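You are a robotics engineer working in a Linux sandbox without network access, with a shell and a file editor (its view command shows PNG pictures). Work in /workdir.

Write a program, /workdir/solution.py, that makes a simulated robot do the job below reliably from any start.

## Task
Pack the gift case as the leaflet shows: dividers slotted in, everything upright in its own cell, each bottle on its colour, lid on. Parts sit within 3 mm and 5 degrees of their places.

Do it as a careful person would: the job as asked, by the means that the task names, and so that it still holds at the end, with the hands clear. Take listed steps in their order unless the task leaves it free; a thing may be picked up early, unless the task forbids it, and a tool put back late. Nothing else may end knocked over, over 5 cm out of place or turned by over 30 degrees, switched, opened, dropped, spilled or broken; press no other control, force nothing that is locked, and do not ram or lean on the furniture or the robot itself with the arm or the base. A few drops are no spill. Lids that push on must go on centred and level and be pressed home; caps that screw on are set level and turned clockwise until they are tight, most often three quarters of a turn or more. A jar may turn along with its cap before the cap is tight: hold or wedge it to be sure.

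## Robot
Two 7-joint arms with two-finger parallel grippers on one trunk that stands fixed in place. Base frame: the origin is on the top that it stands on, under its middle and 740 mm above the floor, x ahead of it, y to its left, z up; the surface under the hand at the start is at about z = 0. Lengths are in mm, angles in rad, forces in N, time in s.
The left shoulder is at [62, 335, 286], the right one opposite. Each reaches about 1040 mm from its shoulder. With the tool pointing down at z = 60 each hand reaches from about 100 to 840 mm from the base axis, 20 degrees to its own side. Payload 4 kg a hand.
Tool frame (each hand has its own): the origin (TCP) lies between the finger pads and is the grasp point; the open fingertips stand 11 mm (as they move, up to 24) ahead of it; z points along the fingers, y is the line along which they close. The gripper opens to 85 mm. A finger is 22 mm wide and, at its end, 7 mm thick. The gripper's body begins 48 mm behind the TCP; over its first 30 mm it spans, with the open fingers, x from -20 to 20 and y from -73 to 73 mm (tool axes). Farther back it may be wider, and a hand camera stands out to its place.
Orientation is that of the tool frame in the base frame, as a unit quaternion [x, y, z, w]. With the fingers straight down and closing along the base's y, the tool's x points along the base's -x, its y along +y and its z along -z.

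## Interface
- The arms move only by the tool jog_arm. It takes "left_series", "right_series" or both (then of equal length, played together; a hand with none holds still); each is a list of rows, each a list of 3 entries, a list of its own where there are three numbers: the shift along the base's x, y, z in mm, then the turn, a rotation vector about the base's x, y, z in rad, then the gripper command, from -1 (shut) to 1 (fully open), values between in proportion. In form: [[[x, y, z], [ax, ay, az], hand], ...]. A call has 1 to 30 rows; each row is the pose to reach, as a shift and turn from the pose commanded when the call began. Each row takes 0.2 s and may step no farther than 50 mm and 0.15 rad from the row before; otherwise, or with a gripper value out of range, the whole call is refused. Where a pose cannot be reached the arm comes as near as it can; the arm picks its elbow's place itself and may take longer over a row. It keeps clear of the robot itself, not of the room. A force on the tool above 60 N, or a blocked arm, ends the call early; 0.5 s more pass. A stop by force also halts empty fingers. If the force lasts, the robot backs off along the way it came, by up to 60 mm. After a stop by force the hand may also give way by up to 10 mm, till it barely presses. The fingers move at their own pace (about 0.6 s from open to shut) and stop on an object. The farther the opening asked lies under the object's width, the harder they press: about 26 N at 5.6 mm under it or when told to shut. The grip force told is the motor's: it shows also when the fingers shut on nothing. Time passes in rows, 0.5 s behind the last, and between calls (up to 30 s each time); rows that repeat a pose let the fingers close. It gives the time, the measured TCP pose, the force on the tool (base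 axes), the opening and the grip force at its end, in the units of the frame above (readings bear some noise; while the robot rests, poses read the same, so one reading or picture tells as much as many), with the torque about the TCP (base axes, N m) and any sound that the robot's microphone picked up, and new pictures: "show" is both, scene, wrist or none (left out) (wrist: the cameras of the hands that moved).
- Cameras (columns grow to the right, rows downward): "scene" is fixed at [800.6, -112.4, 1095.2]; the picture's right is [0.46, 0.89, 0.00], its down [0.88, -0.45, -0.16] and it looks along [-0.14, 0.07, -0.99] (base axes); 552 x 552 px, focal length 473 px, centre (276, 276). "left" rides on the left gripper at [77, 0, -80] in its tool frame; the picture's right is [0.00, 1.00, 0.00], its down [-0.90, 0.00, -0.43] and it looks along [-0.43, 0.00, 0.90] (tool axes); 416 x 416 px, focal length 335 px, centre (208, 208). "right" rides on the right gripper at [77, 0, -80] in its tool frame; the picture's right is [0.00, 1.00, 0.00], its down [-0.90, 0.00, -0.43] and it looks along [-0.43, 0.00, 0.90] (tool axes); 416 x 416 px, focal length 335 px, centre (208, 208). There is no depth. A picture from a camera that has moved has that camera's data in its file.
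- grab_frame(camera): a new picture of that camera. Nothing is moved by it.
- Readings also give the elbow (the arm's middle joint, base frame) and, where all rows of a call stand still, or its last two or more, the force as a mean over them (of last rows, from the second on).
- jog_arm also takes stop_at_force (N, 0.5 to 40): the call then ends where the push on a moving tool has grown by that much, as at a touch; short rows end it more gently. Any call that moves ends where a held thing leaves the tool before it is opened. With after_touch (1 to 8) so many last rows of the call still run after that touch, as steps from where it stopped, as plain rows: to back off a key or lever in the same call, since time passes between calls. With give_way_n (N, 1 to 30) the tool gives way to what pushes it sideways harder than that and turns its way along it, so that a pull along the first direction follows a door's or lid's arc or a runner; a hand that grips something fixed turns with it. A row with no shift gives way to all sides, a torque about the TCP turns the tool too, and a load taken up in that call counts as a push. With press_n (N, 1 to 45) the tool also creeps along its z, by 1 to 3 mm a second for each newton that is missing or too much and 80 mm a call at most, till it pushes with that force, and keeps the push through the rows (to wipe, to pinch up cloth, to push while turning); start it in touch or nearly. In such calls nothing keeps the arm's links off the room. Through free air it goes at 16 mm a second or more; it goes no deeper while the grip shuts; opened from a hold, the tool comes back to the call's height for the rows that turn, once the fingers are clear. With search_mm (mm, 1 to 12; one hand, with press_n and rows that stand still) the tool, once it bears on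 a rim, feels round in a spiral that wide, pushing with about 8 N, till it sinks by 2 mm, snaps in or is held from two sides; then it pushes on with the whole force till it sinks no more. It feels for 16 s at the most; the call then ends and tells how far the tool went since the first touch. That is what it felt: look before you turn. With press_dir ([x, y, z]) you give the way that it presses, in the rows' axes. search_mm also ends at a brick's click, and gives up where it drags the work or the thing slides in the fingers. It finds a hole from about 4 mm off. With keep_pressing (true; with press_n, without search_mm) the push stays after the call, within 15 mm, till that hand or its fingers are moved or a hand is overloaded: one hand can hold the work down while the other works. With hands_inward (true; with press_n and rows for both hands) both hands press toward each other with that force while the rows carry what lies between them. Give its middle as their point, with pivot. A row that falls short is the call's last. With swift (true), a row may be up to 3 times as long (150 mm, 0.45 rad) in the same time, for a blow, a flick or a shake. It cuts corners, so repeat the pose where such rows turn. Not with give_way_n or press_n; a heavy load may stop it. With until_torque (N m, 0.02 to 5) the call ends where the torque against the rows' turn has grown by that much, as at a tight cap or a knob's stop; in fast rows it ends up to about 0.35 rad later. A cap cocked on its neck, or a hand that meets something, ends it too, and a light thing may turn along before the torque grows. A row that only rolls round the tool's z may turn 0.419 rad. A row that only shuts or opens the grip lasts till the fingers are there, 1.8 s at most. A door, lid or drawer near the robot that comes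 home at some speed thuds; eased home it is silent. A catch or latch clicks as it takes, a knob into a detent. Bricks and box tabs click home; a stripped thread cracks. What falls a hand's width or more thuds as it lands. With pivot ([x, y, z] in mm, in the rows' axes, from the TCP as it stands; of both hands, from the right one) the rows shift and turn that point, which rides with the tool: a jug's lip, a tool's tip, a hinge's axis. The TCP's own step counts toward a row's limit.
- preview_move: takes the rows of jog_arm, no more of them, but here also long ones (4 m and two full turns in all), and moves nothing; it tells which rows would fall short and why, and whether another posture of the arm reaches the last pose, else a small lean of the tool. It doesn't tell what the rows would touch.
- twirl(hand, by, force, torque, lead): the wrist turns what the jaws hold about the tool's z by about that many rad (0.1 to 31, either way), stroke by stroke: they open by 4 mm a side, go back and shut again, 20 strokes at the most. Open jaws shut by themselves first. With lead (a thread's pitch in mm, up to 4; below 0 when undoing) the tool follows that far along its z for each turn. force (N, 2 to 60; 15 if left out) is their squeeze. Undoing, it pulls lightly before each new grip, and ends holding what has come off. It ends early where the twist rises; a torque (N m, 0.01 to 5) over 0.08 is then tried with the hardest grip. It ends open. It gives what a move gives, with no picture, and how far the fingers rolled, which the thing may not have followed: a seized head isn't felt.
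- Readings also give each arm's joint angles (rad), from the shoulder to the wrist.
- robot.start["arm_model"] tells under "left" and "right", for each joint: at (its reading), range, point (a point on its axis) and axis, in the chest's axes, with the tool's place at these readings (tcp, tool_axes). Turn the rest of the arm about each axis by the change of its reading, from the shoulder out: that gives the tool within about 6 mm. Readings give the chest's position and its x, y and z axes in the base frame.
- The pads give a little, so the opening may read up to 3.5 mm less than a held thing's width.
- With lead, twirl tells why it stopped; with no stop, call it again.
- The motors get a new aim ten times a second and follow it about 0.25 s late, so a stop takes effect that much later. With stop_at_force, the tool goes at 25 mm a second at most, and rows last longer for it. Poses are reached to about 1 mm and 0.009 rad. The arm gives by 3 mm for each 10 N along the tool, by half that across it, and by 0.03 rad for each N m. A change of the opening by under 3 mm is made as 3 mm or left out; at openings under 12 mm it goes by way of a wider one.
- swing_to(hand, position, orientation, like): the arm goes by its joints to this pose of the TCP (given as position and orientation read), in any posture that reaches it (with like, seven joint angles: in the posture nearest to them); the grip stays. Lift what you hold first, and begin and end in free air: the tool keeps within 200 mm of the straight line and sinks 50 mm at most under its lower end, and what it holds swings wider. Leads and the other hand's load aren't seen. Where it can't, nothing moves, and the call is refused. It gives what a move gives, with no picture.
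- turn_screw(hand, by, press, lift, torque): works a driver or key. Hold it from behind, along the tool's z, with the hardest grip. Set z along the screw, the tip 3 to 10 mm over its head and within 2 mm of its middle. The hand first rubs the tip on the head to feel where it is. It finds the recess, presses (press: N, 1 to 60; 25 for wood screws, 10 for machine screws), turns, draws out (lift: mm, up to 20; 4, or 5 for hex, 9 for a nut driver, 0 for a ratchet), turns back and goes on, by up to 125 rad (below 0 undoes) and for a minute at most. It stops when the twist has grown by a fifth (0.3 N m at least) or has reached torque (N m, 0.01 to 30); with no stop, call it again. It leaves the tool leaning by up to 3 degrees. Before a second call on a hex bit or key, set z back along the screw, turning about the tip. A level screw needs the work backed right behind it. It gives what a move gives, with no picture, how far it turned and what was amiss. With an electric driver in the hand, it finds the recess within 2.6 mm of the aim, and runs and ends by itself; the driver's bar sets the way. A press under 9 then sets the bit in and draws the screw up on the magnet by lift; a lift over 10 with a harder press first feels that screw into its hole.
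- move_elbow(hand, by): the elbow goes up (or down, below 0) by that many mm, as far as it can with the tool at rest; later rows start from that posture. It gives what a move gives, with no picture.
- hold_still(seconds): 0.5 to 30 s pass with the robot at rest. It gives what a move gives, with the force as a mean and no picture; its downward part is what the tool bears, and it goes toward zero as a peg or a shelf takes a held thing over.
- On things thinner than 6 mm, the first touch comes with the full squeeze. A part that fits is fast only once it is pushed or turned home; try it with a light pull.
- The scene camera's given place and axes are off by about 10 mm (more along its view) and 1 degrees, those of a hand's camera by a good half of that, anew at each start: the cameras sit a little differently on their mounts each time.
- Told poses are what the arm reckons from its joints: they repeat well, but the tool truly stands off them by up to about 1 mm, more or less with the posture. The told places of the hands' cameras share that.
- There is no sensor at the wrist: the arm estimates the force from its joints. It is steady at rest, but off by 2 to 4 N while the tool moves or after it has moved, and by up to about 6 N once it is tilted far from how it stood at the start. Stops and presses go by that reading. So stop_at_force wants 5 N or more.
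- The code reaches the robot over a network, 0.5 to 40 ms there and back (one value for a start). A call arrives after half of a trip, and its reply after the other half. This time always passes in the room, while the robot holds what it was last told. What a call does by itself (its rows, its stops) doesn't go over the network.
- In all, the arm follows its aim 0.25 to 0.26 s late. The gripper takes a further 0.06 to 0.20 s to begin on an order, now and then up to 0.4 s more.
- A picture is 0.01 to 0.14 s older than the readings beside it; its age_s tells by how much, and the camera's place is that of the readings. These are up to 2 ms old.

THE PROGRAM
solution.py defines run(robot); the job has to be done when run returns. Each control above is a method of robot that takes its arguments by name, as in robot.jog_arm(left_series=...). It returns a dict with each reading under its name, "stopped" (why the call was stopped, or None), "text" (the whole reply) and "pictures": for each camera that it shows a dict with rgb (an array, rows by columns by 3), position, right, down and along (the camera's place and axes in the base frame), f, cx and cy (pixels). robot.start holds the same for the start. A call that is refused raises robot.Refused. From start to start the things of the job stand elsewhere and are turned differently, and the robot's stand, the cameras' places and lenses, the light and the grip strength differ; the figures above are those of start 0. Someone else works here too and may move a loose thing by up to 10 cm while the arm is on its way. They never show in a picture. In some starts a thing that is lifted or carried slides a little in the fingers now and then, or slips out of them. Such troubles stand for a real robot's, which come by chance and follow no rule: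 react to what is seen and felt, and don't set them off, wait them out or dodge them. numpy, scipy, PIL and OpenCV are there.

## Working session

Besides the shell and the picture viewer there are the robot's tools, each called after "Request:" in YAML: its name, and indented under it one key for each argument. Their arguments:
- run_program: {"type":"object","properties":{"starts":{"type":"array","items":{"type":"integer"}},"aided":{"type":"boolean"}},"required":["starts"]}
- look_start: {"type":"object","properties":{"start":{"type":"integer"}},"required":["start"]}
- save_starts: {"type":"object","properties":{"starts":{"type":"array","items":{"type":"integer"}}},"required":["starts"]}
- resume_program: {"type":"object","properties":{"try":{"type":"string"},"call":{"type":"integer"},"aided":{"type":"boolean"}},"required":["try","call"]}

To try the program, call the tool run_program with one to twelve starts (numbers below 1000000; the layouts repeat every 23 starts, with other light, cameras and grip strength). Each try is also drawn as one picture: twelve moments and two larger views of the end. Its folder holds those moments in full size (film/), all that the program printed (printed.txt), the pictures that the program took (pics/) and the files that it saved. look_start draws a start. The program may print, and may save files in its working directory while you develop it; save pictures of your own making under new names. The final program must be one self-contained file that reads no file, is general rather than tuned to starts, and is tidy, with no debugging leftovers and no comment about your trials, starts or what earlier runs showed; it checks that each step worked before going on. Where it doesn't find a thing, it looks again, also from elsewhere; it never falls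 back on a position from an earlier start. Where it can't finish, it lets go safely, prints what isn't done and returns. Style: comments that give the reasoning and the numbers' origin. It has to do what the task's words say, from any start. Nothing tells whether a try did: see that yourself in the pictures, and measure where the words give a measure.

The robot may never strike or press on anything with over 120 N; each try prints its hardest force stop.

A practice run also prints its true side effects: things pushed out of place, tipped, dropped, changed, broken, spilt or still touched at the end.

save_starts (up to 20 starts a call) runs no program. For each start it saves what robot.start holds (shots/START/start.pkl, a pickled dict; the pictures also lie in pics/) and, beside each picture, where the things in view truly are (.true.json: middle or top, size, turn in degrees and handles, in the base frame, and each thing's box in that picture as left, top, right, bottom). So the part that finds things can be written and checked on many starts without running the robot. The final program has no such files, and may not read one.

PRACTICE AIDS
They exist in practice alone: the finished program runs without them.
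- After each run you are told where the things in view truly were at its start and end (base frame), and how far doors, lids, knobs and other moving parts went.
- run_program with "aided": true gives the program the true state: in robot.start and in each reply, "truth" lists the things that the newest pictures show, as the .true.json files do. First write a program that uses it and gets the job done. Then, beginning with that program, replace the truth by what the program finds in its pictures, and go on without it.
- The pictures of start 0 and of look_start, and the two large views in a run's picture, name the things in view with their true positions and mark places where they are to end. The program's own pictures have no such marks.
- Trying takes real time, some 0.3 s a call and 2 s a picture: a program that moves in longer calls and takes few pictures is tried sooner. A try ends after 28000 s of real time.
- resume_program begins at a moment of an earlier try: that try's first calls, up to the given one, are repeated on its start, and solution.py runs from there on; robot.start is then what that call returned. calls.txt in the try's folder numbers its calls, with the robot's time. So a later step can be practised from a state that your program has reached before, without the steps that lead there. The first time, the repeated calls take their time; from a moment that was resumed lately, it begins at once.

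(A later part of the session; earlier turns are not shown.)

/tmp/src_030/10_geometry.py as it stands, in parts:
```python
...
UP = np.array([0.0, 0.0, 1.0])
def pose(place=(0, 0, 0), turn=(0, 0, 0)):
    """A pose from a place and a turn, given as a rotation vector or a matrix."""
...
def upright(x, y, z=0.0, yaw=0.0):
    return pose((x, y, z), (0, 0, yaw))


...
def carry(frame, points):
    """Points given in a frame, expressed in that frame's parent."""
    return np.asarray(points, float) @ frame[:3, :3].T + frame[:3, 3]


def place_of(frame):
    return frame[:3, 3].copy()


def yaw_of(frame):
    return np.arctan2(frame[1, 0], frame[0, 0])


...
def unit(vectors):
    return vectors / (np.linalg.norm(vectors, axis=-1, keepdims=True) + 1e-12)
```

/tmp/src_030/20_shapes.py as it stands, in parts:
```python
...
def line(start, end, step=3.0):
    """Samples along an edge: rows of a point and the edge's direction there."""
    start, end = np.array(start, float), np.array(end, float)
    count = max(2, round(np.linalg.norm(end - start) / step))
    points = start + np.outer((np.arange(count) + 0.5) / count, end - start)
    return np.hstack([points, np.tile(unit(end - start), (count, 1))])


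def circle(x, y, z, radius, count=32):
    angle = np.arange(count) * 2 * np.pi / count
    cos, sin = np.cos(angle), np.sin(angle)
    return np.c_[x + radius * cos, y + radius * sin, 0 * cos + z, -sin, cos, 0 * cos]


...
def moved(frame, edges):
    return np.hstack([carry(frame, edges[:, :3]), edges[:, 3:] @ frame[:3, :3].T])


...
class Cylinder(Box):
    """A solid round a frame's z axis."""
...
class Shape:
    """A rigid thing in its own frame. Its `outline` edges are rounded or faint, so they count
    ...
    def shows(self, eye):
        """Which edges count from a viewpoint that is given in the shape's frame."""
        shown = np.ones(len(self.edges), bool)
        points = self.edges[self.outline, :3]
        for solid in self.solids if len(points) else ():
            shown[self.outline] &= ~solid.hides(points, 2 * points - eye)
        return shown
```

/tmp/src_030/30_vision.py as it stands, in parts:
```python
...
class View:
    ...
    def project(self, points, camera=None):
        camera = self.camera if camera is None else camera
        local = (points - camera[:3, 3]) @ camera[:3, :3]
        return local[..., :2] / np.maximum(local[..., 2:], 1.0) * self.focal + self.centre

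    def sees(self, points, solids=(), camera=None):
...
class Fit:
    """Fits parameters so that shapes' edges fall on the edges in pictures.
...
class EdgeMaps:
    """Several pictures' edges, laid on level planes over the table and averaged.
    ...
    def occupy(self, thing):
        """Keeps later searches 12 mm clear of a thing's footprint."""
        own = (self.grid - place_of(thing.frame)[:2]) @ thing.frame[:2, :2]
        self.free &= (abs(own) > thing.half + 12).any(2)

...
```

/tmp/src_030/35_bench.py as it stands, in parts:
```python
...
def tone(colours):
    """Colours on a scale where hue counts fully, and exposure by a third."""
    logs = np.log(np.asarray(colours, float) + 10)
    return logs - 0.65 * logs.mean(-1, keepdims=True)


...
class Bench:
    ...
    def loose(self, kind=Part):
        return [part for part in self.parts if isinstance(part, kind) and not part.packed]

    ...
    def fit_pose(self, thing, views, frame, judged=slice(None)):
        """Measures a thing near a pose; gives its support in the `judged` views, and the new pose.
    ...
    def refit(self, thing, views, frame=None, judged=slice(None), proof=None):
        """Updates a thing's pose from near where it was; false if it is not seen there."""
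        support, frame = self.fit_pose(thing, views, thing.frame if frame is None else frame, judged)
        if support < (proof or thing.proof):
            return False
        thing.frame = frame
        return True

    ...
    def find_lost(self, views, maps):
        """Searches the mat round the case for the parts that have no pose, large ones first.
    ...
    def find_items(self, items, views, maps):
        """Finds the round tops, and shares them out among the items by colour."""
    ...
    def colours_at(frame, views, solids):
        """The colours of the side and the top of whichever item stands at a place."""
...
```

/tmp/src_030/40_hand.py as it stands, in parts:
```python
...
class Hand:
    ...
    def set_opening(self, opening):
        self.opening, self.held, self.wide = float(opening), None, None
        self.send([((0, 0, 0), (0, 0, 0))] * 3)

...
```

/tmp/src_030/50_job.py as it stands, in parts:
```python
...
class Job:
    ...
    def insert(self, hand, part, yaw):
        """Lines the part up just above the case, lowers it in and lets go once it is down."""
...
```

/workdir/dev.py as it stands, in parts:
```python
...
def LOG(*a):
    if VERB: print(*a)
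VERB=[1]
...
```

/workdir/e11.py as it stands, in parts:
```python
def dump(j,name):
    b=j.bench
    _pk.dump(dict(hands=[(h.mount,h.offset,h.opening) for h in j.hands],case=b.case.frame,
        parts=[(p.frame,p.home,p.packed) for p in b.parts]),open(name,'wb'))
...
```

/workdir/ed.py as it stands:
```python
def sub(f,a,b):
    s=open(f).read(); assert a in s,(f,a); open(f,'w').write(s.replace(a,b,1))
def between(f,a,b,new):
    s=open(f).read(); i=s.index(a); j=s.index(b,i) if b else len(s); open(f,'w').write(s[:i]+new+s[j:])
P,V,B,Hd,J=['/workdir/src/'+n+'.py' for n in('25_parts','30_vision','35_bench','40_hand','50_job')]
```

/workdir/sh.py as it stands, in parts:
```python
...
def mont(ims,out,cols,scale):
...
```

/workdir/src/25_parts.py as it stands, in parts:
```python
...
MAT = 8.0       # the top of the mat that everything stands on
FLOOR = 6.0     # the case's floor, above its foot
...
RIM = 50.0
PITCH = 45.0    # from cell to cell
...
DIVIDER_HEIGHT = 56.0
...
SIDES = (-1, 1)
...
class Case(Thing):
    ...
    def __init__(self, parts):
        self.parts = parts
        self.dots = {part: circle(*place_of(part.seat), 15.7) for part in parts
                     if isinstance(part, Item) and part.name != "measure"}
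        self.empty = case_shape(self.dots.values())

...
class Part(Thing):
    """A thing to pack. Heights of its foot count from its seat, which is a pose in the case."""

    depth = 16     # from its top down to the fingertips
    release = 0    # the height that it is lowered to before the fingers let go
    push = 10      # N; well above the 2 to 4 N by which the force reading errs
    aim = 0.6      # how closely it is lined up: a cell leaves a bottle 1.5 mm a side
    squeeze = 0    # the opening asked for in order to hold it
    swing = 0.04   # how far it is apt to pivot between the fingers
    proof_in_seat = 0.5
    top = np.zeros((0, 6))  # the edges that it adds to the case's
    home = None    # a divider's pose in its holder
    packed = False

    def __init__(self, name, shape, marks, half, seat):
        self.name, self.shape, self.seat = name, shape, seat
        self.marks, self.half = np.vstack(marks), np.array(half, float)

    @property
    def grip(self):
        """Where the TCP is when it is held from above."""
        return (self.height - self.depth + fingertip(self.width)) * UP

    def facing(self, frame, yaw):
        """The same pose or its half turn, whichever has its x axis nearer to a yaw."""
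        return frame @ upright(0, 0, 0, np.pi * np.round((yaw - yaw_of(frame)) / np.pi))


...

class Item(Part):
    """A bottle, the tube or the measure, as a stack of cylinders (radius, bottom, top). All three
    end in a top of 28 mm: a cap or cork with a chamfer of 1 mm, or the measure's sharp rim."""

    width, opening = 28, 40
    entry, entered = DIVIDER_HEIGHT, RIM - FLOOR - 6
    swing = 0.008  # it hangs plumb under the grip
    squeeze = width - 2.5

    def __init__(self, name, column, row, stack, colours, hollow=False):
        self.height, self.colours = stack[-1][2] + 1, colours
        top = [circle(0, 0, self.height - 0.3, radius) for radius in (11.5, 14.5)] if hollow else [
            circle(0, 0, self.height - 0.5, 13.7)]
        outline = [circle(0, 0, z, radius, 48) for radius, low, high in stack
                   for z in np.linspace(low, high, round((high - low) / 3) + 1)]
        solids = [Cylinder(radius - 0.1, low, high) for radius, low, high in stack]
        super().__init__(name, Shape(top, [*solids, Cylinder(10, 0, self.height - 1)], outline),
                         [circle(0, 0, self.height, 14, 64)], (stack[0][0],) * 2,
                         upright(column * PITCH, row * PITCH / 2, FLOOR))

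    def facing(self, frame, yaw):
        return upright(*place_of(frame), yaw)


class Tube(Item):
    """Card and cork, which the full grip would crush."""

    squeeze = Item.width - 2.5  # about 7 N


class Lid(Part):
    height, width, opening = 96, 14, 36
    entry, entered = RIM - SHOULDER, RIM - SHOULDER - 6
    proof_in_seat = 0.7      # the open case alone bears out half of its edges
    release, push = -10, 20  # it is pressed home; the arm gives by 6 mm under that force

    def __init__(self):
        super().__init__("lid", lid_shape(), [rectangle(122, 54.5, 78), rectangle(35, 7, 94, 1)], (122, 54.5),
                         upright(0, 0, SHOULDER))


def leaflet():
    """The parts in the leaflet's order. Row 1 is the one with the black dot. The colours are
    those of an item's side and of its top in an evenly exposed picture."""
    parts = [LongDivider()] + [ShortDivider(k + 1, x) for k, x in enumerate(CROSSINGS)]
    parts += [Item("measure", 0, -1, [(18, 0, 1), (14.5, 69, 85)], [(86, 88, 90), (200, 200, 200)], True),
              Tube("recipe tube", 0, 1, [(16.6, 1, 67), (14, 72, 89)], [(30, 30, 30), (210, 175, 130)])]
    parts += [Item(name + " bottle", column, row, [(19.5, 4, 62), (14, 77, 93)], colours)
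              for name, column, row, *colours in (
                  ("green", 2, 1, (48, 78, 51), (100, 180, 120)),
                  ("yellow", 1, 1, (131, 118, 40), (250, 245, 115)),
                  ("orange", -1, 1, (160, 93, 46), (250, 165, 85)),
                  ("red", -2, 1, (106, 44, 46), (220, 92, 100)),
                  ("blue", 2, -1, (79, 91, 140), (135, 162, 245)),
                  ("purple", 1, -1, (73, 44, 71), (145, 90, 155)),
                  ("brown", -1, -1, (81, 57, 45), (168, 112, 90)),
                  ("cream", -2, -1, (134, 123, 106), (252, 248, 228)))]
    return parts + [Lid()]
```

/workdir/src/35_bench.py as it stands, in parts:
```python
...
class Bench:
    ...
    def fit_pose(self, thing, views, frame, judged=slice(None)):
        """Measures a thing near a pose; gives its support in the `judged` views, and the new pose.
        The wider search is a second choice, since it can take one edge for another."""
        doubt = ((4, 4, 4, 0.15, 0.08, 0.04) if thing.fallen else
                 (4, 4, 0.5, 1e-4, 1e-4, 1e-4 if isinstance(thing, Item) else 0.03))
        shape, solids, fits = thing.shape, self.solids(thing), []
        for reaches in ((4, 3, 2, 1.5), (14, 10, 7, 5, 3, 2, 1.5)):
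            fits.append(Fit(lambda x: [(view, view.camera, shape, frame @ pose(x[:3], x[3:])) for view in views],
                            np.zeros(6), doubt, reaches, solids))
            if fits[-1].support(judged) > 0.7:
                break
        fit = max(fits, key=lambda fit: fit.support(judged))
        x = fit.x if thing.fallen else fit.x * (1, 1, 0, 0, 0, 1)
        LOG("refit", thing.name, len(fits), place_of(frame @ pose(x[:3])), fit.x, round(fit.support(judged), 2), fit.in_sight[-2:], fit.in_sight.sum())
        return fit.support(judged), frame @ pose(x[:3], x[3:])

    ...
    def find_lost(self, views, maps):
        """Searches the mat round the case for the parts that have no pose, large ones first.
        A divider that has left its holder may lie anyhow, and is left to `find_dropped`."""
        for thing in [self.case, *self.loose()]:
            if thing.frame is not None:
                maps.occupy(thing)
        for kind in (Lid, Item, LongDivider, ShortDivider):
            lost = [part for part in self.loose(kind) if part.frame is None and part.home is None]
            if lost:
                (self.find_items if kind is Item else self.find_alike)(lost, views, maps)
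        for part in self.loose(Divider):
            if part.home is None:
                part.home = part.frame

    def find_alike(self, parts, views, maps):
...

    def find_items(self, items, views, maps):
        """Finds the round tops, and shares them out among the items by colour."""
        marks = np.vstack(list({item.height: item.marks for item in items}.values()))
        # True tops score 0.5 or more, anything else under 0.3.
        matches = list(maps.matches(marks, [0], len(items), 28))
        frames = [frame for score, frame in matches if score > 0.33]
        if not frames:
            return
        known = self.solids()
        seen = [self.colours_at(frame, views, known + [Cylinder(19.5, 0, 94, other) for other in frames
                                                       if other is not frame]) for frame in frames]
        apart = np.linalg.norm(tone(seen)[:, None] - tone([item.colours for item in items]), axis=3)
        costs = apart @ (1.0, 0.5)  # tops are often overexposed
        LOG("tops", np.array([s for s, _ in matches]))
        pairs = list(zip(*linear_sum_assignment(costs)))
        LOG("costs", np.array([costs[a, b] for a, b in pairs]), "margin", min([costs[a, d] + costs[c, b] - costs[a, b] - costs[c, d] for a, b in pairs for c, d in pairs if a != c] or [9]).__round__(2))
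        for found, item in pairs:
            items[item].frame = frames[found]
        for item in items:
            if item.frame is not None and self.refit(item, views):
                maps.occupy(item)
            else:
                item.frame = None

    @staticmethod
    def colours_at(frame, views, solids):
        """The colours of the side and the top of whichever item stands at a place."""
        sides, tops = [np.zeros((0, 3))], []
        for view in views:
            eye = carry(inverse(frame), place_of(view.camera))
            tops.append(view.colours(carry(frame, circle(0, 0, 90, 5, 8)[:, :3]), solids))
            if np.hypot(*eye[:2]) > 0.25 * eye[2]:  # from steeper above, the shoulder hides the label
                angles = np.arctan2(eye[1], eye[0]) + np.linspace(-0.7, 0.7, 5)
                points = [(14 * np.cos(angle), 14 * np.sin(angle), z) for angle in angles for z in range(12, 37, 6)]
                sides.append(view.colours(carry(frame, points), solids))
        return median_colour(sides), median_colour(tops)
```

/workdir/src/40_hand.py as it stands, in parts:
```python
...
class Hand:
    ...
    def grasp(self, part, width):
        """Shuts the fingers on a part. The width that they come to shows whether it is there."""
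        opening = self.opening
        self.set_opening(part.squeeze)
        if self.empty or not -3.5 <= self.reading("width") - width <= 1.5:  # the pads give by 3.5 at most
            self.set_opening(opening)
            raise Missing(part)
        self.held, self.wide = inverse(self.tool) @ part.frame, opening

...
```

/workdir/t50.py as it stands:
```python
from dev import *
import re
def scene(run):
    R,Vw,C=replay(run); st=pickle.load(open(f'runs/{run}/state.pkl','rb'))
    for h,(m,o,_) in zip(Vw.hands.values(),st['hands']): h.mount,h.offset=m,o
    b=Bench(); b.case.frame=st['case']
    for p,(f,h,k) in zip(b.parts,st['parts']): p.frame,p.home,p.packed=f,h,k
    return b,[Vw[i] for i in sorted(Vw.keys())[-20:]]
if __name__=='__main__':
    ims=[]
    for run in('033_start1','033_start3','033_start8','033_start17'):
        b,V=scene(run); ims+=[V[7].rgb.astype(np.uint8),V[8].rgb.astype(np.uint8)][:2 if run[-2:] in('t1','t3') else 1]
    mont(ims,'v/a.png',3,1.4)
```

View /workdir/v/a.png

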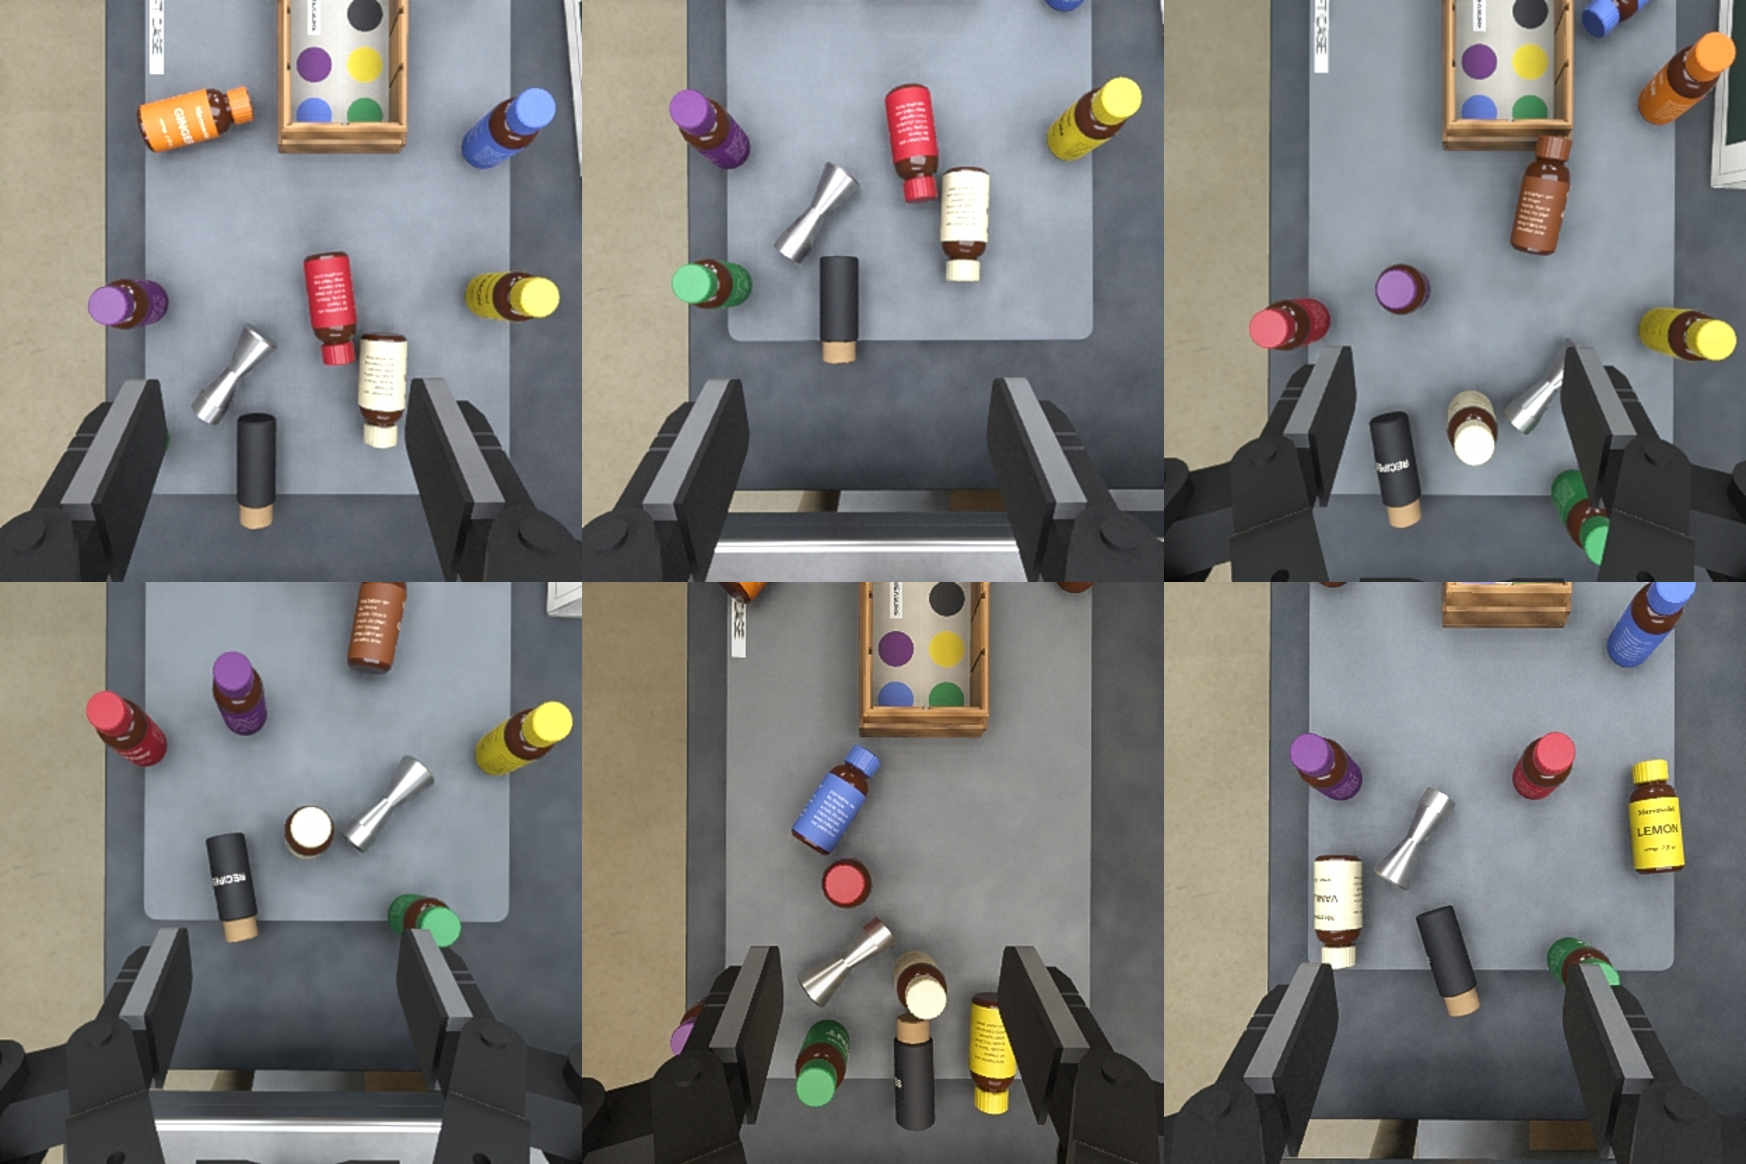

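```bash
cd /workdir
cat > /tmp/p1.py <<'EOF'
import sys; sys.path.insert(0,'/workdir')
from ed import *
S='/workdir/src/20_shapes.py'
open(S,'a').write('''
class Turned(Shape):
    """A body of revolution as it is seen from the side: its end `rings`, and the outline of its
    `flanks`. A flank runs from one (radius, z) to another."""

    def __init__(self, rings, flanks, solids):
        meridian = np.vstack([line((r0, 0, z0), (r1, 0, z1)) for (r0, z0), (r1, z1) in flanks])
        super().__init__(rings, solids, [moved(upright(0, 0, 0, yaw), meridian) for yaw in np.radians(range(0, 360, 5))])
        self.normals = unit(np.cross(np.cross(UP, self.edges[:, :3]), self.edges[:, 3:]))

    def shows(self, eye):
        grazed = abs((self.normals * unit(eye - self.edges[:, :3])).sum(1)) < np.radians(2.5)
        return grazed | ~self.outline

''')
s=open(S).read(); open(S,'w').write(s.replace("        return shown\n\n\nclass Turned","        return shown\n\n\nclass Turned").replace("        return shown\n\nclass Turned","        return shown\n\n\nclass Turned"))
sub(P,'''    squeeze = 0    # the opening asked for in order to hold it
''','''    pinch = 85     # how far under its width the fingers are sent in order to hold it
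''')
sub(P,'''        self.name, self.shape, self.seat = name, shape, seat
''','''        self.name, self.shape, self.fallen_shape, self.seat = name, shape, shape, seat
''')
between(P,'class Item(Part):','class Lid(Part):','''class Item(Part):
    """A bottle, the tube or the measure, as a `stack` of cylinders (radius, bottom, top). All three
    end in a top of 28 mm. Lying down, they are held at one of the heights in `holds`, where they are
    `girth` wide."""

    width, opening = 28, 40
    entry, entered = DIVIDER_HEIGHT, RIM - FLOOR - 6
    swing = 0.008  # it hangs plumb under the grip
    pinch = 2.5    # 7 N on card and cork, which the full grip would crush; 17 N on rigid things
    rims = [(13.7, 0.5)]  # the top's edges as (radius, depth): here the middle of a 1 mm chamfer
    cones = []            # flanks besides those of the stack

    def __init__(self, name, column, row, colours):
        self.height, self.colours, radius = self.stack[-1][2] + 1, colours, self.stack[0][0]
        top = [circle(0, 0, self.height - depth, r) for r, depth in self.rims]
        outline = [circle(0, 0, z, r, 48) for r, low, high in self.stack
                   for z in np.linspace(low, high, round((high - low) / 3) + 1)]
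        solids = [*[Cylinder(r - 0.1, low, high) for r, low, high in self.stack], Cylinder(10, 0, self.height - 1)]
        super().__init__(name, Shape(top, solids, outline), [circle(0, 0, self.height, 14, 64)], (radius, radius),
                         upright(column * PITCH, row * PITCH / 2, FLOOR))
        flanks = [((r, low), (r, high)) for r, low, high in self.stack if high - low > 3] + self.cones
        self.fallen_shape = Turned([top[-1], circle(0, 0, 0, radius - 1)], flanks, solids)
        # Its pose when it lies along x with its middle over the origin, and its outline from above.
        self.lying = pose((-self.height / 2, 0, radius), (0, np.pi / 2, 0))
        marks = [line((0, side * r0, z0), (0, side * r1, z1), 2) for (r0, z0), (r1, z1) in flanks for side in SIDES]
        marks += [line((0, -12, z), (0, 12, z), 2) for z in (0, self.height)]
        self.lying_marks = moved(self.lying, np.vstack(marks)).round(3)

    def facing(self, frame, yaw):
        return upright(*place_of(frame), yaw)


class Bottle(Item):
    stack, girth, holds = [(19.5, 4, 62), (14, 77, 93)], 39, (42, 30, 18)


class Tube(Item):
    stack, girth, holds = [(16.6, 1, 67), (14, 72, 89)], 33.5, (42, 30, 18)


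class Measure(Item):
    """Two cones that meet in a waist; the fingers' edges bear on both."""

    stack, girth, holds = [(18, 0, 1), (14.5, 69, 85)], 20.5, (39,)
    rims, cones = [(11.5, 0.3), (14.5, 0.3)], [((18, 1), (7.5, 39)), ((7.5, 39), (14.5, 69))]


''')
between(P,'    parts += [Item("measure"','              for name, column','''    parts += [Measure("measure", 0, -1, [(86, 88, 90), (200, 200, 200)]),
              Tube("recipe tube", 0, 1, [(30, 30, 30), (210, 175, 130)])]
    parts += [Bottle(name + " bottle", column, row, colours)
''')
sub(P,'''for part in parts
                     if isinstance(part, Item) and part.name != "measure"}''','''for part in parts if isinstance(part, (Bottle, Tube))}''')
sub(Hd,'self.set_opening(part.squeeze)','self.set_opening(max(width - part.pinch, 0))')
sub(B,'''        shape, solids, fits = thing.shape, self.solids(thing), []''','''        shape, solids, fits = thing.fallen_shape if thing.fallen else thing.shape, self.solids(thing), []''')
sub(B,'''        for part in self.loose(Divider):
            if part.home is None:
                part.home = part.frame
''','''        for kind in (Bottle, Tube, Measure):
            lost = [item for item in self.loose(kind) if item.frame is None]
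            if lost:
                self.find_lying(lost, views, maps)
        for part in self.loose(Divider):
            if part.home is None:
                part.home = part.frame
''')
between(B,'    def find_items(','    @staticmethod\n    def colours_at','''    def find_items(self, items, views, maps):
        """Finds upright items by their round tops."""
        marks = np.vstack(list({item.height: item.marks for item in items}.values()))
        # True tops score 0.5 or more, anything else under 0.3.
        matches = list(maps.matches(marks, [0], len(items), 28))
        LOG("tops", np.array([s for s, _ in matches]))
        self.share_out(items, [frame for score, frame in matches if score > 0.33], views)
        for item in items:
            if item.frame is not None and self.refit(item, views):
                maps.occupy(item)
            else:
                item.frame = None

    def find_lying(self, items, views, maps):
        """Finds items of one shape that have fallen over. Each match is tried either way round."""
        model, found = items[0], []
        model.fallen = True
        for _, frame in maps.matches(model.lying_marks, np.arange(0, 2 * np.pi, 0.07), len(items) + 4, 25):
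            found += [self.fit_pose(model, views, frame @ upright(0, 0, 0, yaw) @ model.lying) for yaw in (0, np.pi)]
        middle, frames = model.height / 2 * UP, []
        for support, frame in sorted(found, key=lambda fit: -fit[0]):
            LOG("   cand", round(support, 2), carry(frame, middle), frame[:3, 2])
            if support > 0.7 and all(np.linalg.norm(carry(frame, middle) - carry(other, middle)) > 33 for other in frames):
                frames.append(frame)
        self.share_out(items, frames, views)
        for item in items:
            item.fallen = item.frame is not None

    def share_out(self, items, frames, views):
        """Tells by colour which item is at which pose."""
        if not frames:
            return
        known = self.solids()
        seen = [self.colours_at(frame, views, known + [Cylinder(19.5, 0, 94, other) for other in frames
                                                       if other is not frame]) for frame in frames]
        apart = np.linalg.norm(tone(seen)[:, None] - tone([item.colours for item in items]), axis=3)
        costs = apart @ (1.0, 0.5)  # tops are often overexposed
        pairs = list(zip(*linear_sum_assignment(costs)))
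        LOG("costs", np.array([costs[a, b] for a, b in pairs]), "margin", min([costs[a, d] + costs[c, b] - costs[a, b] - costs[c, d] for a, b in pairs for c, d in pairs if a != c] or [9]).__round__(2))
        for found, item in pairs:
            items[item].frame = frames[found]

''')
EOF
python /tmp/p1.py; tail -22 src/20_shapes.py; cat > t51.py <<'EOF'
from t50 import *
import dev
def L(*a):
    if a[0] in('   cand','costs','tops'): print(*a)
dev.LOG=L
run=sys.argv[1]; b,V=scene(run); t0=time.time()
for p in b.parts:
    if isinstance(p,Item): p.home=None
maps=EdgeMaps(V,1.2)
for o in b.loose():
    if not b.refit(o,V): o.frame=None
b.find_lost(V,maps)
for p in b.loose(Item): print(p.name,p.fallen,None if p.frame is None else (carry(p.frame,p.height/2*UP),p.frame[:3,2]))
print(time.time()-t0)
pickle.dump([(p.frame,p.fallen) for p in b.parts],open(f'runs/{run}/found.pkl','wb'))
EOF
(python t51.py 033_start1 > /tmp/a1 2>&1 &  python t51.py 033_start3 > /tmp/a3 2>&1; wait); cat /tmp/a1 /tmp/a3
```

```text
    def shows(self, eye):
        """Which edges count from a viewpoint that is given in the shape's frame."""
        shown = np.ones(len(self.edges), bool)
        points = self.edges[self.outline, :3]
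        for solid in self.solids if len(points) else ():
            shown[self.outline] &= ~solid.hides(points, 2 * points - eye)
        return shown


class Turned(Shape):
    """A body of revolution as it is seen from the side: its end `rings`, and the outline of its
    `flanks`. A flank runs from one (radius, z) to another."""

    def __init__(self, rings, flanks, solids):
        meridian = np.vstack([line((r0, 0, z0), (r1, 0, z1)) for (r0, z0), (r1, z1) in flanks])
        super().__init__(rings, solids, [moved(upright(0, 0, 0, yaw), meridian) for yaw in np.radians(range(0, 360, 5))])
        self.normals = unit(np.cross(np.cross(UP, self.edges[:, :3]), self.edges[:, 3:]))

    def shows(self, eye):
        grazed = abs((self.normals * unit(eye - self.edges[:, :3])).sum(1)) < np.radians(2.5)
        return grazed | ~self.outline

tops [0.21 0.21 0.21 0.21 0.2 ]
   cand 0.87 [648.91 115.93  27.15] [-0.97 -0.25 -0.01]
   cand 0.86 [489.92 349.84  27.98] [ 0.03  1.   -0.02]
   cand 0.82 [532.46 280.77  27.37] [-0.13  0.99 -0.02]
   cand 0.65 [488.86 317.12  28.62] [-0.03 -1.   -0.01]
   cand 0.63 [489.75 348.23  26.52] [ 0.   -1.    0.06]
   cand 0.61 [650.23 116.32  26.81] [0.97 0.23 0.09]
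   cand 0.61 [532.77 278.95  25.61] [ 0.14 -0.99  0.08]
   cand 0.56 [596.06 418.57  24.44] [ 0.05  1.   -0.01]
   cand 0.49 [595.16 421.29  24.44] [ 0.01 -1.   -0.07]
   cand 0.48 [535.57 257.79  28.1 ] [ 0.13 -0.99  0.06]
   cand 0.48 [710.12  19.96  19.17] [ 0.03 -0.99 -0.09]
   cand 0.41 [489.05 322.38  28.67] [ 0.04  1.   -0.01]
   cand 0.4 [709.34  20.47  20.96] [-0.06  1.   -0.05]
   cand 0.4 [535.67 259.02  26.83] [-0.09  0.99 -0.07]
costs [0.43 0.47 0.5 ] margin 0.9
   cand 0.98 [597.93 420.48  24.46] [ 0.01  1.   -0.  ]
   cand 0.82 [597.88 419.3   24.3 ] [-0.02 -1.    0.05]
   cand 0.64 [712.63  80.51  20.97] [ 0.  1. -0.]
   cand 0.62 [713.75 -36.92  17.28] [ 0.02  1.   -0.07]
   cand 0.58 [713.39   5.09  18.55] [ 0.01  1.   -0.02]
   cand 0.57 [712.52  79.06  21.29] [-0.   -1.    0.01]
   cand 0.53 [713.15  31.32  19.44] [ 0.01  1.   -0.01]
   cand 0.53 [700.64   7.71  49.14] [-0.05 -0.98  0.2 ]
   cand 0.44 [709.54  31.39  30.43] [ 0.02 -1.    0.05]
   cand 0.43 [710.09 -36.53  26.48] [ 0.08 -1.    0.  ]
costs [0.45] margin 9
   cand 0.8 [598.05 422.08  23.53] [ 0.01  1.   -0.02]
   cand 0.67 [599.15 417.77  25.43] [-0.06 -1.   -0.02]
   cand 0.49 [621.16 336.06  24.46] [ 0.68  0.74 -0.03]
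   cand 0.45 [299.6   52.87  19.83] [-0.05 -1.   -0.05]
   cand 0.45 [296.35 115.25  30.79] [ 0.24 -0.97  0.08]
   cand 0.43 [ 326.67 -118.83   27.97] [-0.22  0.98 -0.  ]
   cand 0.43 [293.94 115.62  19.62] [-0.25  0.97 -0.09]
   cand 0.42 [301.63  52.73  27.7 ] [0.04 1.   0.05]
   cand 0.39 [ 324.29 -117.55   24.07] [ 0.18 -0.98  0.1 ]
   cand 0.39 [621.13 336.22  26.63] [-0.69 -0.72 -0.01]
costs [0.46] margin 9
measure True (array([598.05, 422.08,  23.53]), array([ 0.01,  1.  , -0.02]))
recipe tube True (array([597.93, 420.48,  24.46]), array([ 0.01,  1.  , -0.  ]))
green bottle False (array([696.08, 398.73,  55.  ]), array([0., 0., 1.]))
yellow bottle False (array([392.93, 269.95,  55.  ]), array([0., 0., 1.]))
orange bottle True (array([648.91, 115.93,  27.15]), array([-0.97, -0.25, -0.01]))
red bottle True (array([532.46, 280.77,  27.37]), array([-0.13,  0.99, -0.02]))
blue bottle False (array([395.95, 136.84,  55.  ]), array([0., 0., 1.]))
purple bottle False (array([697.12, 275.79,  55.  ]), array([0., 0., 1.]))
brown bottle False (array([416.95, -23.16,  55.  ]), array([0., 0., 1.]))
cream bottle True (array([489.92, 349.84,  27.98]), array([ 0.03,  1.  , -0.02]))
40.507704734802246
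tops [0.22 0.21 0.2  0.19]
   cand 0.79 [418.39   3.21  27.11] [0.69 0.72 0.01]
   cand 0.77 [494.11 182.98  37.18] [-0.16 -0.97  0.17]
   cand 0.55 [615.77 416.99  24.35] [-0.13  0.99 -0.01]
   cand 0.52 [613.82 419.55  25.33] [ 0.19 -0.98 -0.02]
   cand 0.52 [417.42   2.74  25.66] [-0.67 -0.74  0.04]
   cand 0.52 [494.94 186.16  33.07] [0.16 0.99 0.06]
   cand 0.46 [552.15 574.35  23.93] [ 1.   -0.02  0.03]
   cand 0.4 [708.08  -9.37  24.66] [ 0.02 -1.   -0.01]
   cand 0.39 [551.62 574.18  24.54] [-1.   -0.02  0.02]
   cand 0.39 [ 292.7  -143.83   30.86] [ 0.21  0.98 -0.05]
   cand 0.38 [ 293.76 -144.07   34.29] [-0.17 -0.96  0.21]
   cand 0.33 [707.56  -7.21  26.22] [ 0.02  1.   -0.01]
costs [0.48 0.73] margin 1.6
   cand 0.96 [616.93 419.35  24.94] [-0.17  0.99 -0.01]
   cand 0.81 [617.15 418.18  24.89] [ 0.17 -0.98  0.05]
   cand 0.61 [713.43 176.71  18.63] [ 0.02 -1.   -0.05]
   cand 0.59 [714.93  70.93  14.6 ] [ 0.01 -1.   -0.03]
   cand 0.57 [713.29 178.2   19.11] [ 0.01  1.   -0.02]
   cand 0.57 [715.22  72.35  13.73] [ 0.03  1.   -0.06]
   cand 0.57 [713.69  -2.69  18.  ] [ 0.01  1.   -0.02]
   cand 0.54 [714.07   4.68  16.99] [ 0. -1.  0.]
   cand 0.54 [714.66  28.23  15.32] [ 0.01 -1.   -0.01]
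   cand 0.52 [714.68  28.92  15.1 ] [ 0.03  1.   -0.07]
costs [0.48] margin 9
   cand 0.45 [320.68  91.39  30.75] [ 0.11 -0.98  0.15]
   cand 0.44 [490.77 343.76  25.06] [-0.7  -0.71  0.01]
   cand 0.44 [315.09  30.1   20.97] [-0.19 -0.98 -0.08]
   cand 0.43 [318.13  92.2   21.29] [-0.11  0.99 -0.07]
   cand 0.43 [ 315.27 -148.25   17.87] [-0.11  0.98 -0.18]
   cand 0.42 [492.37 343.35  28.91] [0.69 0.72 0.07]
   cand 0.38 [317.71  29.23  27.29] [0.15 0.99 0.06]
   cand 0.36 [ 316.68 -144.03   24.65] [ 0.03 -1.    0.04]
   cand 0.35 [544.36 608.36  28.53] [ 1.   -0.06  0.04]
   cand 0.33 [544.37 608.69  24.3 ] [-1.    0.05 -0.04]
measure False None
recipe tube True (array([616.93, 419.35,  24.94]), array([-0.17,  0.99, -0.01]))
green bottle False (array([461.34, 443.75,  55.  ]), array([0., 0., 1.]))
yellow bottle False (array([384.25, 298.9 ,  55.  ]), array([0., 0., 1.]))
orange bottle False (array([385.97,  97.11,  55.  ]), array([0., 0., 1.]))
red bottle False (array([698.43, 292.83,  55.  ]), array([0., 0., 1.]))
blue bottle True (array([418.39,   3.21,  27.11]), array([0.69, 0.72, 0.01]))
purple bottle False (array([609.24, 264.53,  55.  ]), array([0., 0., 1.]))
brown bottle True (array([494.11, 182.98,  37.18]), array([-0.16, -0.97,  0.17]))
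cream bottle False (array([553.37, 373.78,  55.  ]), array([0., 0., 1.]))
40.88573932647705
```

```bash
cd /workdir && cat > t52.py <<'EOF'
from t50 import *
ims=[]
for run,c,k in(('033_start1',(618,338),8),('033_start17',(602,233),7),('033_start3',(486,348),1)):
    b,V=scene(run)
    v=min(V,key=lambda v:np.linalg.norm(place_of(v.camera)[:2]-c)+1e3*(~v.sees(np.array([[*c,24.]]))).sum())
    print(place_of(v.camera))
    best=None
    u,w=np.meshgrid(np.arange(-55,55,.125),np.arange(-30,30,.125))
    # axis by symmetry of the rectified picture
    for yaw in np.arange(0,np.pi,0.02):
        P=carry(upright(*c,24,yaw),np.c_[u[::8,::8].ravel(),w[::8,::8].ravel(),0*u[::8,::8].ravel()])
        g=cv2.remap(v.smooth,v.project(P).reshape(*u[::8,::8].shape,2).astype(np.float32),None,cv2.INTER_LINEAR).mean(2)
        gy=abs(np.gradient(g,axis=0)); s=gy[10:51,12:98].sum()-abs(np.gradient(g,axis=1))[10:51,15:95].sum()
        if best is None or s>best[0]: best=s,yaw
    P=carry(upright(*c,24,best[1]),np.c_[u.ravel(),w.ravel(),0*u.ravel()])
    im=cv2.remap(v.rgb,v.project(P).reshape(*u.shape,2).astype(np.float32),None,cv2.INTER_CUBIC).clip(0,255).astype(np.uint8)
    for x in range(-50,51,10):
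        for y in range(-20,21,5): cv2.circle(im,((x+55)*8,(y+30)*8),2 if y%10 else 3,(255,0,0) if x and y else (0,0,255),-1)
    ims.append(im)
mont(ims,'v/a.png',2,1)
EOF
python t52.py
```

```text
[567.12 404.15 430.12]
[567.76 264.33 429.43]
[427.89 404.62 430.1 ]
```

View /workdir/v/a.png

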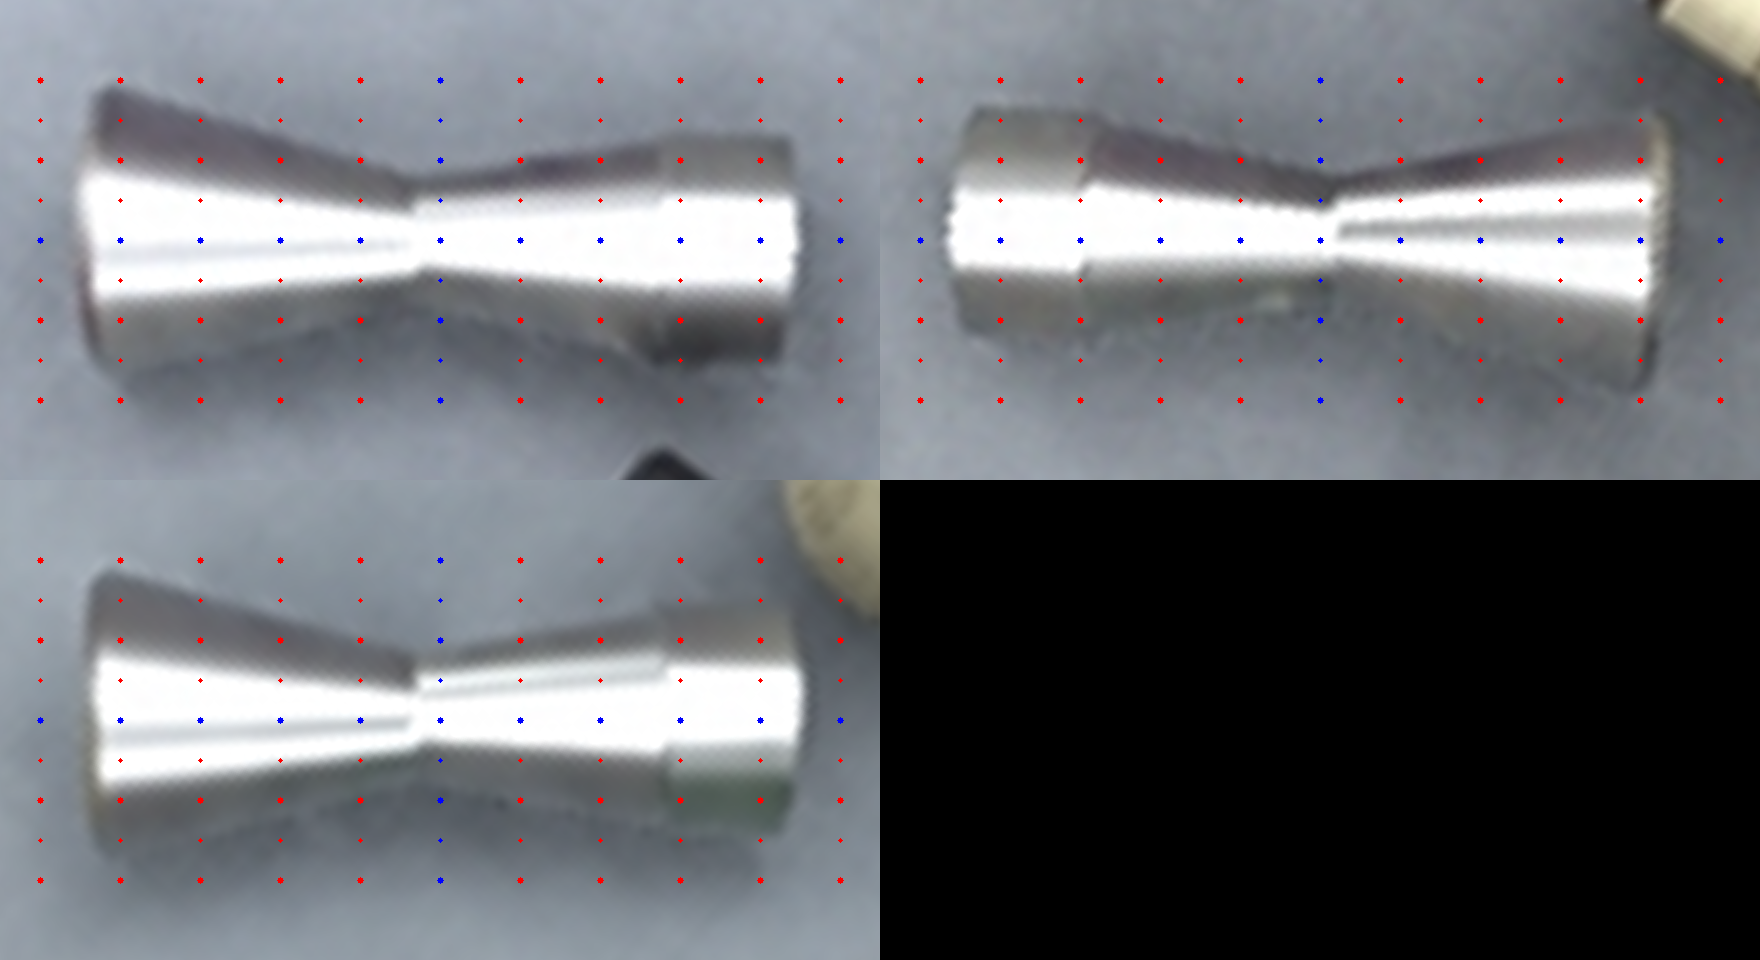

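```bash
cd /workdir && python - <<'EOF'
from ed import *
sub(P,"[((18, 1), (7.5, 39)), ((7.5, 39), (14.5, 69))]","[((18, 1), (8, 40)), ((8, 40), (14, 70))]")
sub(P,"20.5, (39,)","21, (41,)")
EOF
cat > t53.py <<'EOF'
from t50 import *
VERB.clear()
for run,c in(('033_start1',(618,338)),('033_start17',(602,233)),('033_start3',(486,348)),('033_start8',(588,339))):
    b,V=scene(run); m=b.parts[5]; m.fallen=True
    for p in b.loose(Item): p.frame=None
    maps=EdgeMaps(V,1.2,(c[0]-150,c[0]+150),(c[1]-150,c[1]+150))
    print(run,[(round(float(s),2),place_of(f)[:2].round(),round(yaw_of(f),2)) for s,f in maps.matches(m.lying_marks,np.arange(0,2*np.pi,0.07),5,25)])
    shape=m.fallen_shape; out=[]
    for yaw in np.arange(0,2*np.pi,0.1):
        fr=upright(*c,MAT-1.5,yaw)@m.lying
        f=Fit(lambda _:[(v,v.camera,shape,fr) for v in V],[],[],()); out.append((f.support(),yaw))
    for s,yaw in sorted(out)[::-1][:4]:
        fr=upright(*c,MAT-1.5,yaw)@m.lying; r=[]
        for reaches in((2,1.5,1.5),(4,3,2,1.5)):
            f=Fit(lambda x:[(v,v.camera,shape,fr@pose(x[:3],x[3:])) for v in V],np.zeros(6),(4,4,4,.15,.08,.04),reaches); r.append((round(f.support(),2),f.x))
        print('  ',round(s,2),round(yaw,2),*r)
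EOF
python t53.py 2>&1 | sed 's/np.float64//g;s/array//g'
```

```text
033_start1 [(0.35, ([616., 342.]), (1.05)), (0.28, ([600., 424.]), (-1.52)), (0.25, ([532., 292.]), (1.75)), (0.25, ([720., 338.]), (1.33)), (0.24, ([564., 286.]), (-1.38))]
   0.58 4.1 ((0.68), ([ 3.47,  0.68,  0.54,  0.02, -0.06,  0.01])) ((0.69), ([ 4.12,  0.97,  0.8 ,  0.03, -0.07, -0.  ]))
   0.52 1.0 ((0.89), ([-1.04,  2.63,  0.11,  0.05,  0.04, -0.01])) ((0.89), ([-1.04,  2.61,  0.14,  0.06,  0.04,  0.02]))
   0.52 0.9 ((0.89), ([-1.1 , -1.63,  0.01, -0.04,  0.04, -0.01])) ((0.9), ([-1.1 , -1.62,  0.09, -0.04,  0.04,  0.  ]))
   0.39 1.2 ((0.39), ([-0.74,  0.1 ,  0.14, -0.  ,  0.01,  0.  ])) ((0.4), ([-1.58,  0.02,  0.04, -0.  ,  0.03, -0.  ]))
033_start17 [(0.35, ([596., 239.]), (-2.08)), (0.29, ([574., 337.]), (1.89)), (0.24, ([604., 215.]), (-2.43)), (0.22, ([642., 267.]), (1.19)), (0.2, ([678., 289.]), (1.54))]
   0.55 1.0 ((0.57), ([ 0.47, -0.33,  0.08, -0.01, -0.02,  0.  ])) ((0.62), ([ 3.54, -1.77,  0.07, -0.03, -0.08,  0.  ]))
   0.52 4.2 ((0.79), ([-1.65,  1.46,  0.81,  0.03,  0.04,  0.01])) ((0.8), ([-1.65,  1.55,  1.  ,  0.03,  0.04,  0.  ]))
   0.42 1.1 ((0.46), ([ 1.27,  0.75,  0.15,  0.01, -0.01,  0.  ])) ((0.6), ([ 3.76,  1.34,  0.01,  0.04, -0.08,  0.  ]))
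   0.42 4.1 ((0.68), ([-1.03, -2.29,  0.7 , -0.05,  0.  , -0.  ])) ((0.8), ([-1.39, -2.59,  1.03, -0.07,  0.04,  0.  ]))
033_start3 [(0.36, ([492., 344.]), (0.84)), (0.24, ([614., 422.]), (-1.45)), (0.23, ([466., 342.]), (-2.01)), (0.21, ([484., 368.]), (-2.15)), (0.2, ([588., 414.]), (-1.38))]
   0.55 0.8 ((0.79), ([-1.52, -1.42, -0.01, -0.04,  0.04,  0.  ])) ((0.79), ([-1.79, -1.41,  0.06, -0.04,  0.05,  0.  ]))
   0.51 4.0 ((0.57), ([ 2.26,  0.42,  0.44,  0.01, -0.04,  0.  ])) ((0.6), ([ 4.05,  0.6 ,  0.82,  0.02, -0.07,  0.  ]))
   0.41 0.9 ((0.69), ([0.34, 1.86, 0.17, 0.05, 0.02, 0.  ])) ((0.79), ([-1.73,  2.86,  0.15,  0.06,  0.05, -0.  ]))
   0.41 1.1 ((0.39), ([ 0.09,  0.25, -0.25,  0.01,  0.01,  0.  ])) ((0.4), ([-0.05,  0.43, -0.32,  0.01,  0.01,  0.  ]))
033_start8 [(0.33, ([582., 347.]), (-2.43)), (0.27, ([530., 433.]), (-1.52)), (0.27, ([496., 411.]), (-1.59)), (0.23, ([608., 343.]), (-2.22)), (0.23, ([494., 385.]), (1.47))]
   0.58 3.8 ((0.78), ([-1.67, -1.84, -0.18, -0.03,  0.05,  0.  ])) ((0.76), ([-1.86, -1.89, -0.08, -0.03,  0.06, -0.  ]))
   0.51 0.7 ((0.62), ([ 2.74,  0.82,  0.78,  0.01, -0.05, -0.  ])) ((0.64), ([ 4.27,  0.99,  1.07,  0.01, -0.08, -0.  ]))
   0.43 0.6 ((0.47), ([ 1.16, -1.48,  0.02, -0.02, -0.01, -0.  ])) ((0.58), ([ 4.14, -2.88,  1.06, -0.07, -0.1 ,  0.  ]))
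   0.41 4.2 ((0.42), ([-1.  , -0.23, -0.12,  0.  ,  0.  ,  0.  ])) ((0.42), ([-0.96,  0.16, -0.19,  0.01, -0.01,  0.  ]))
```

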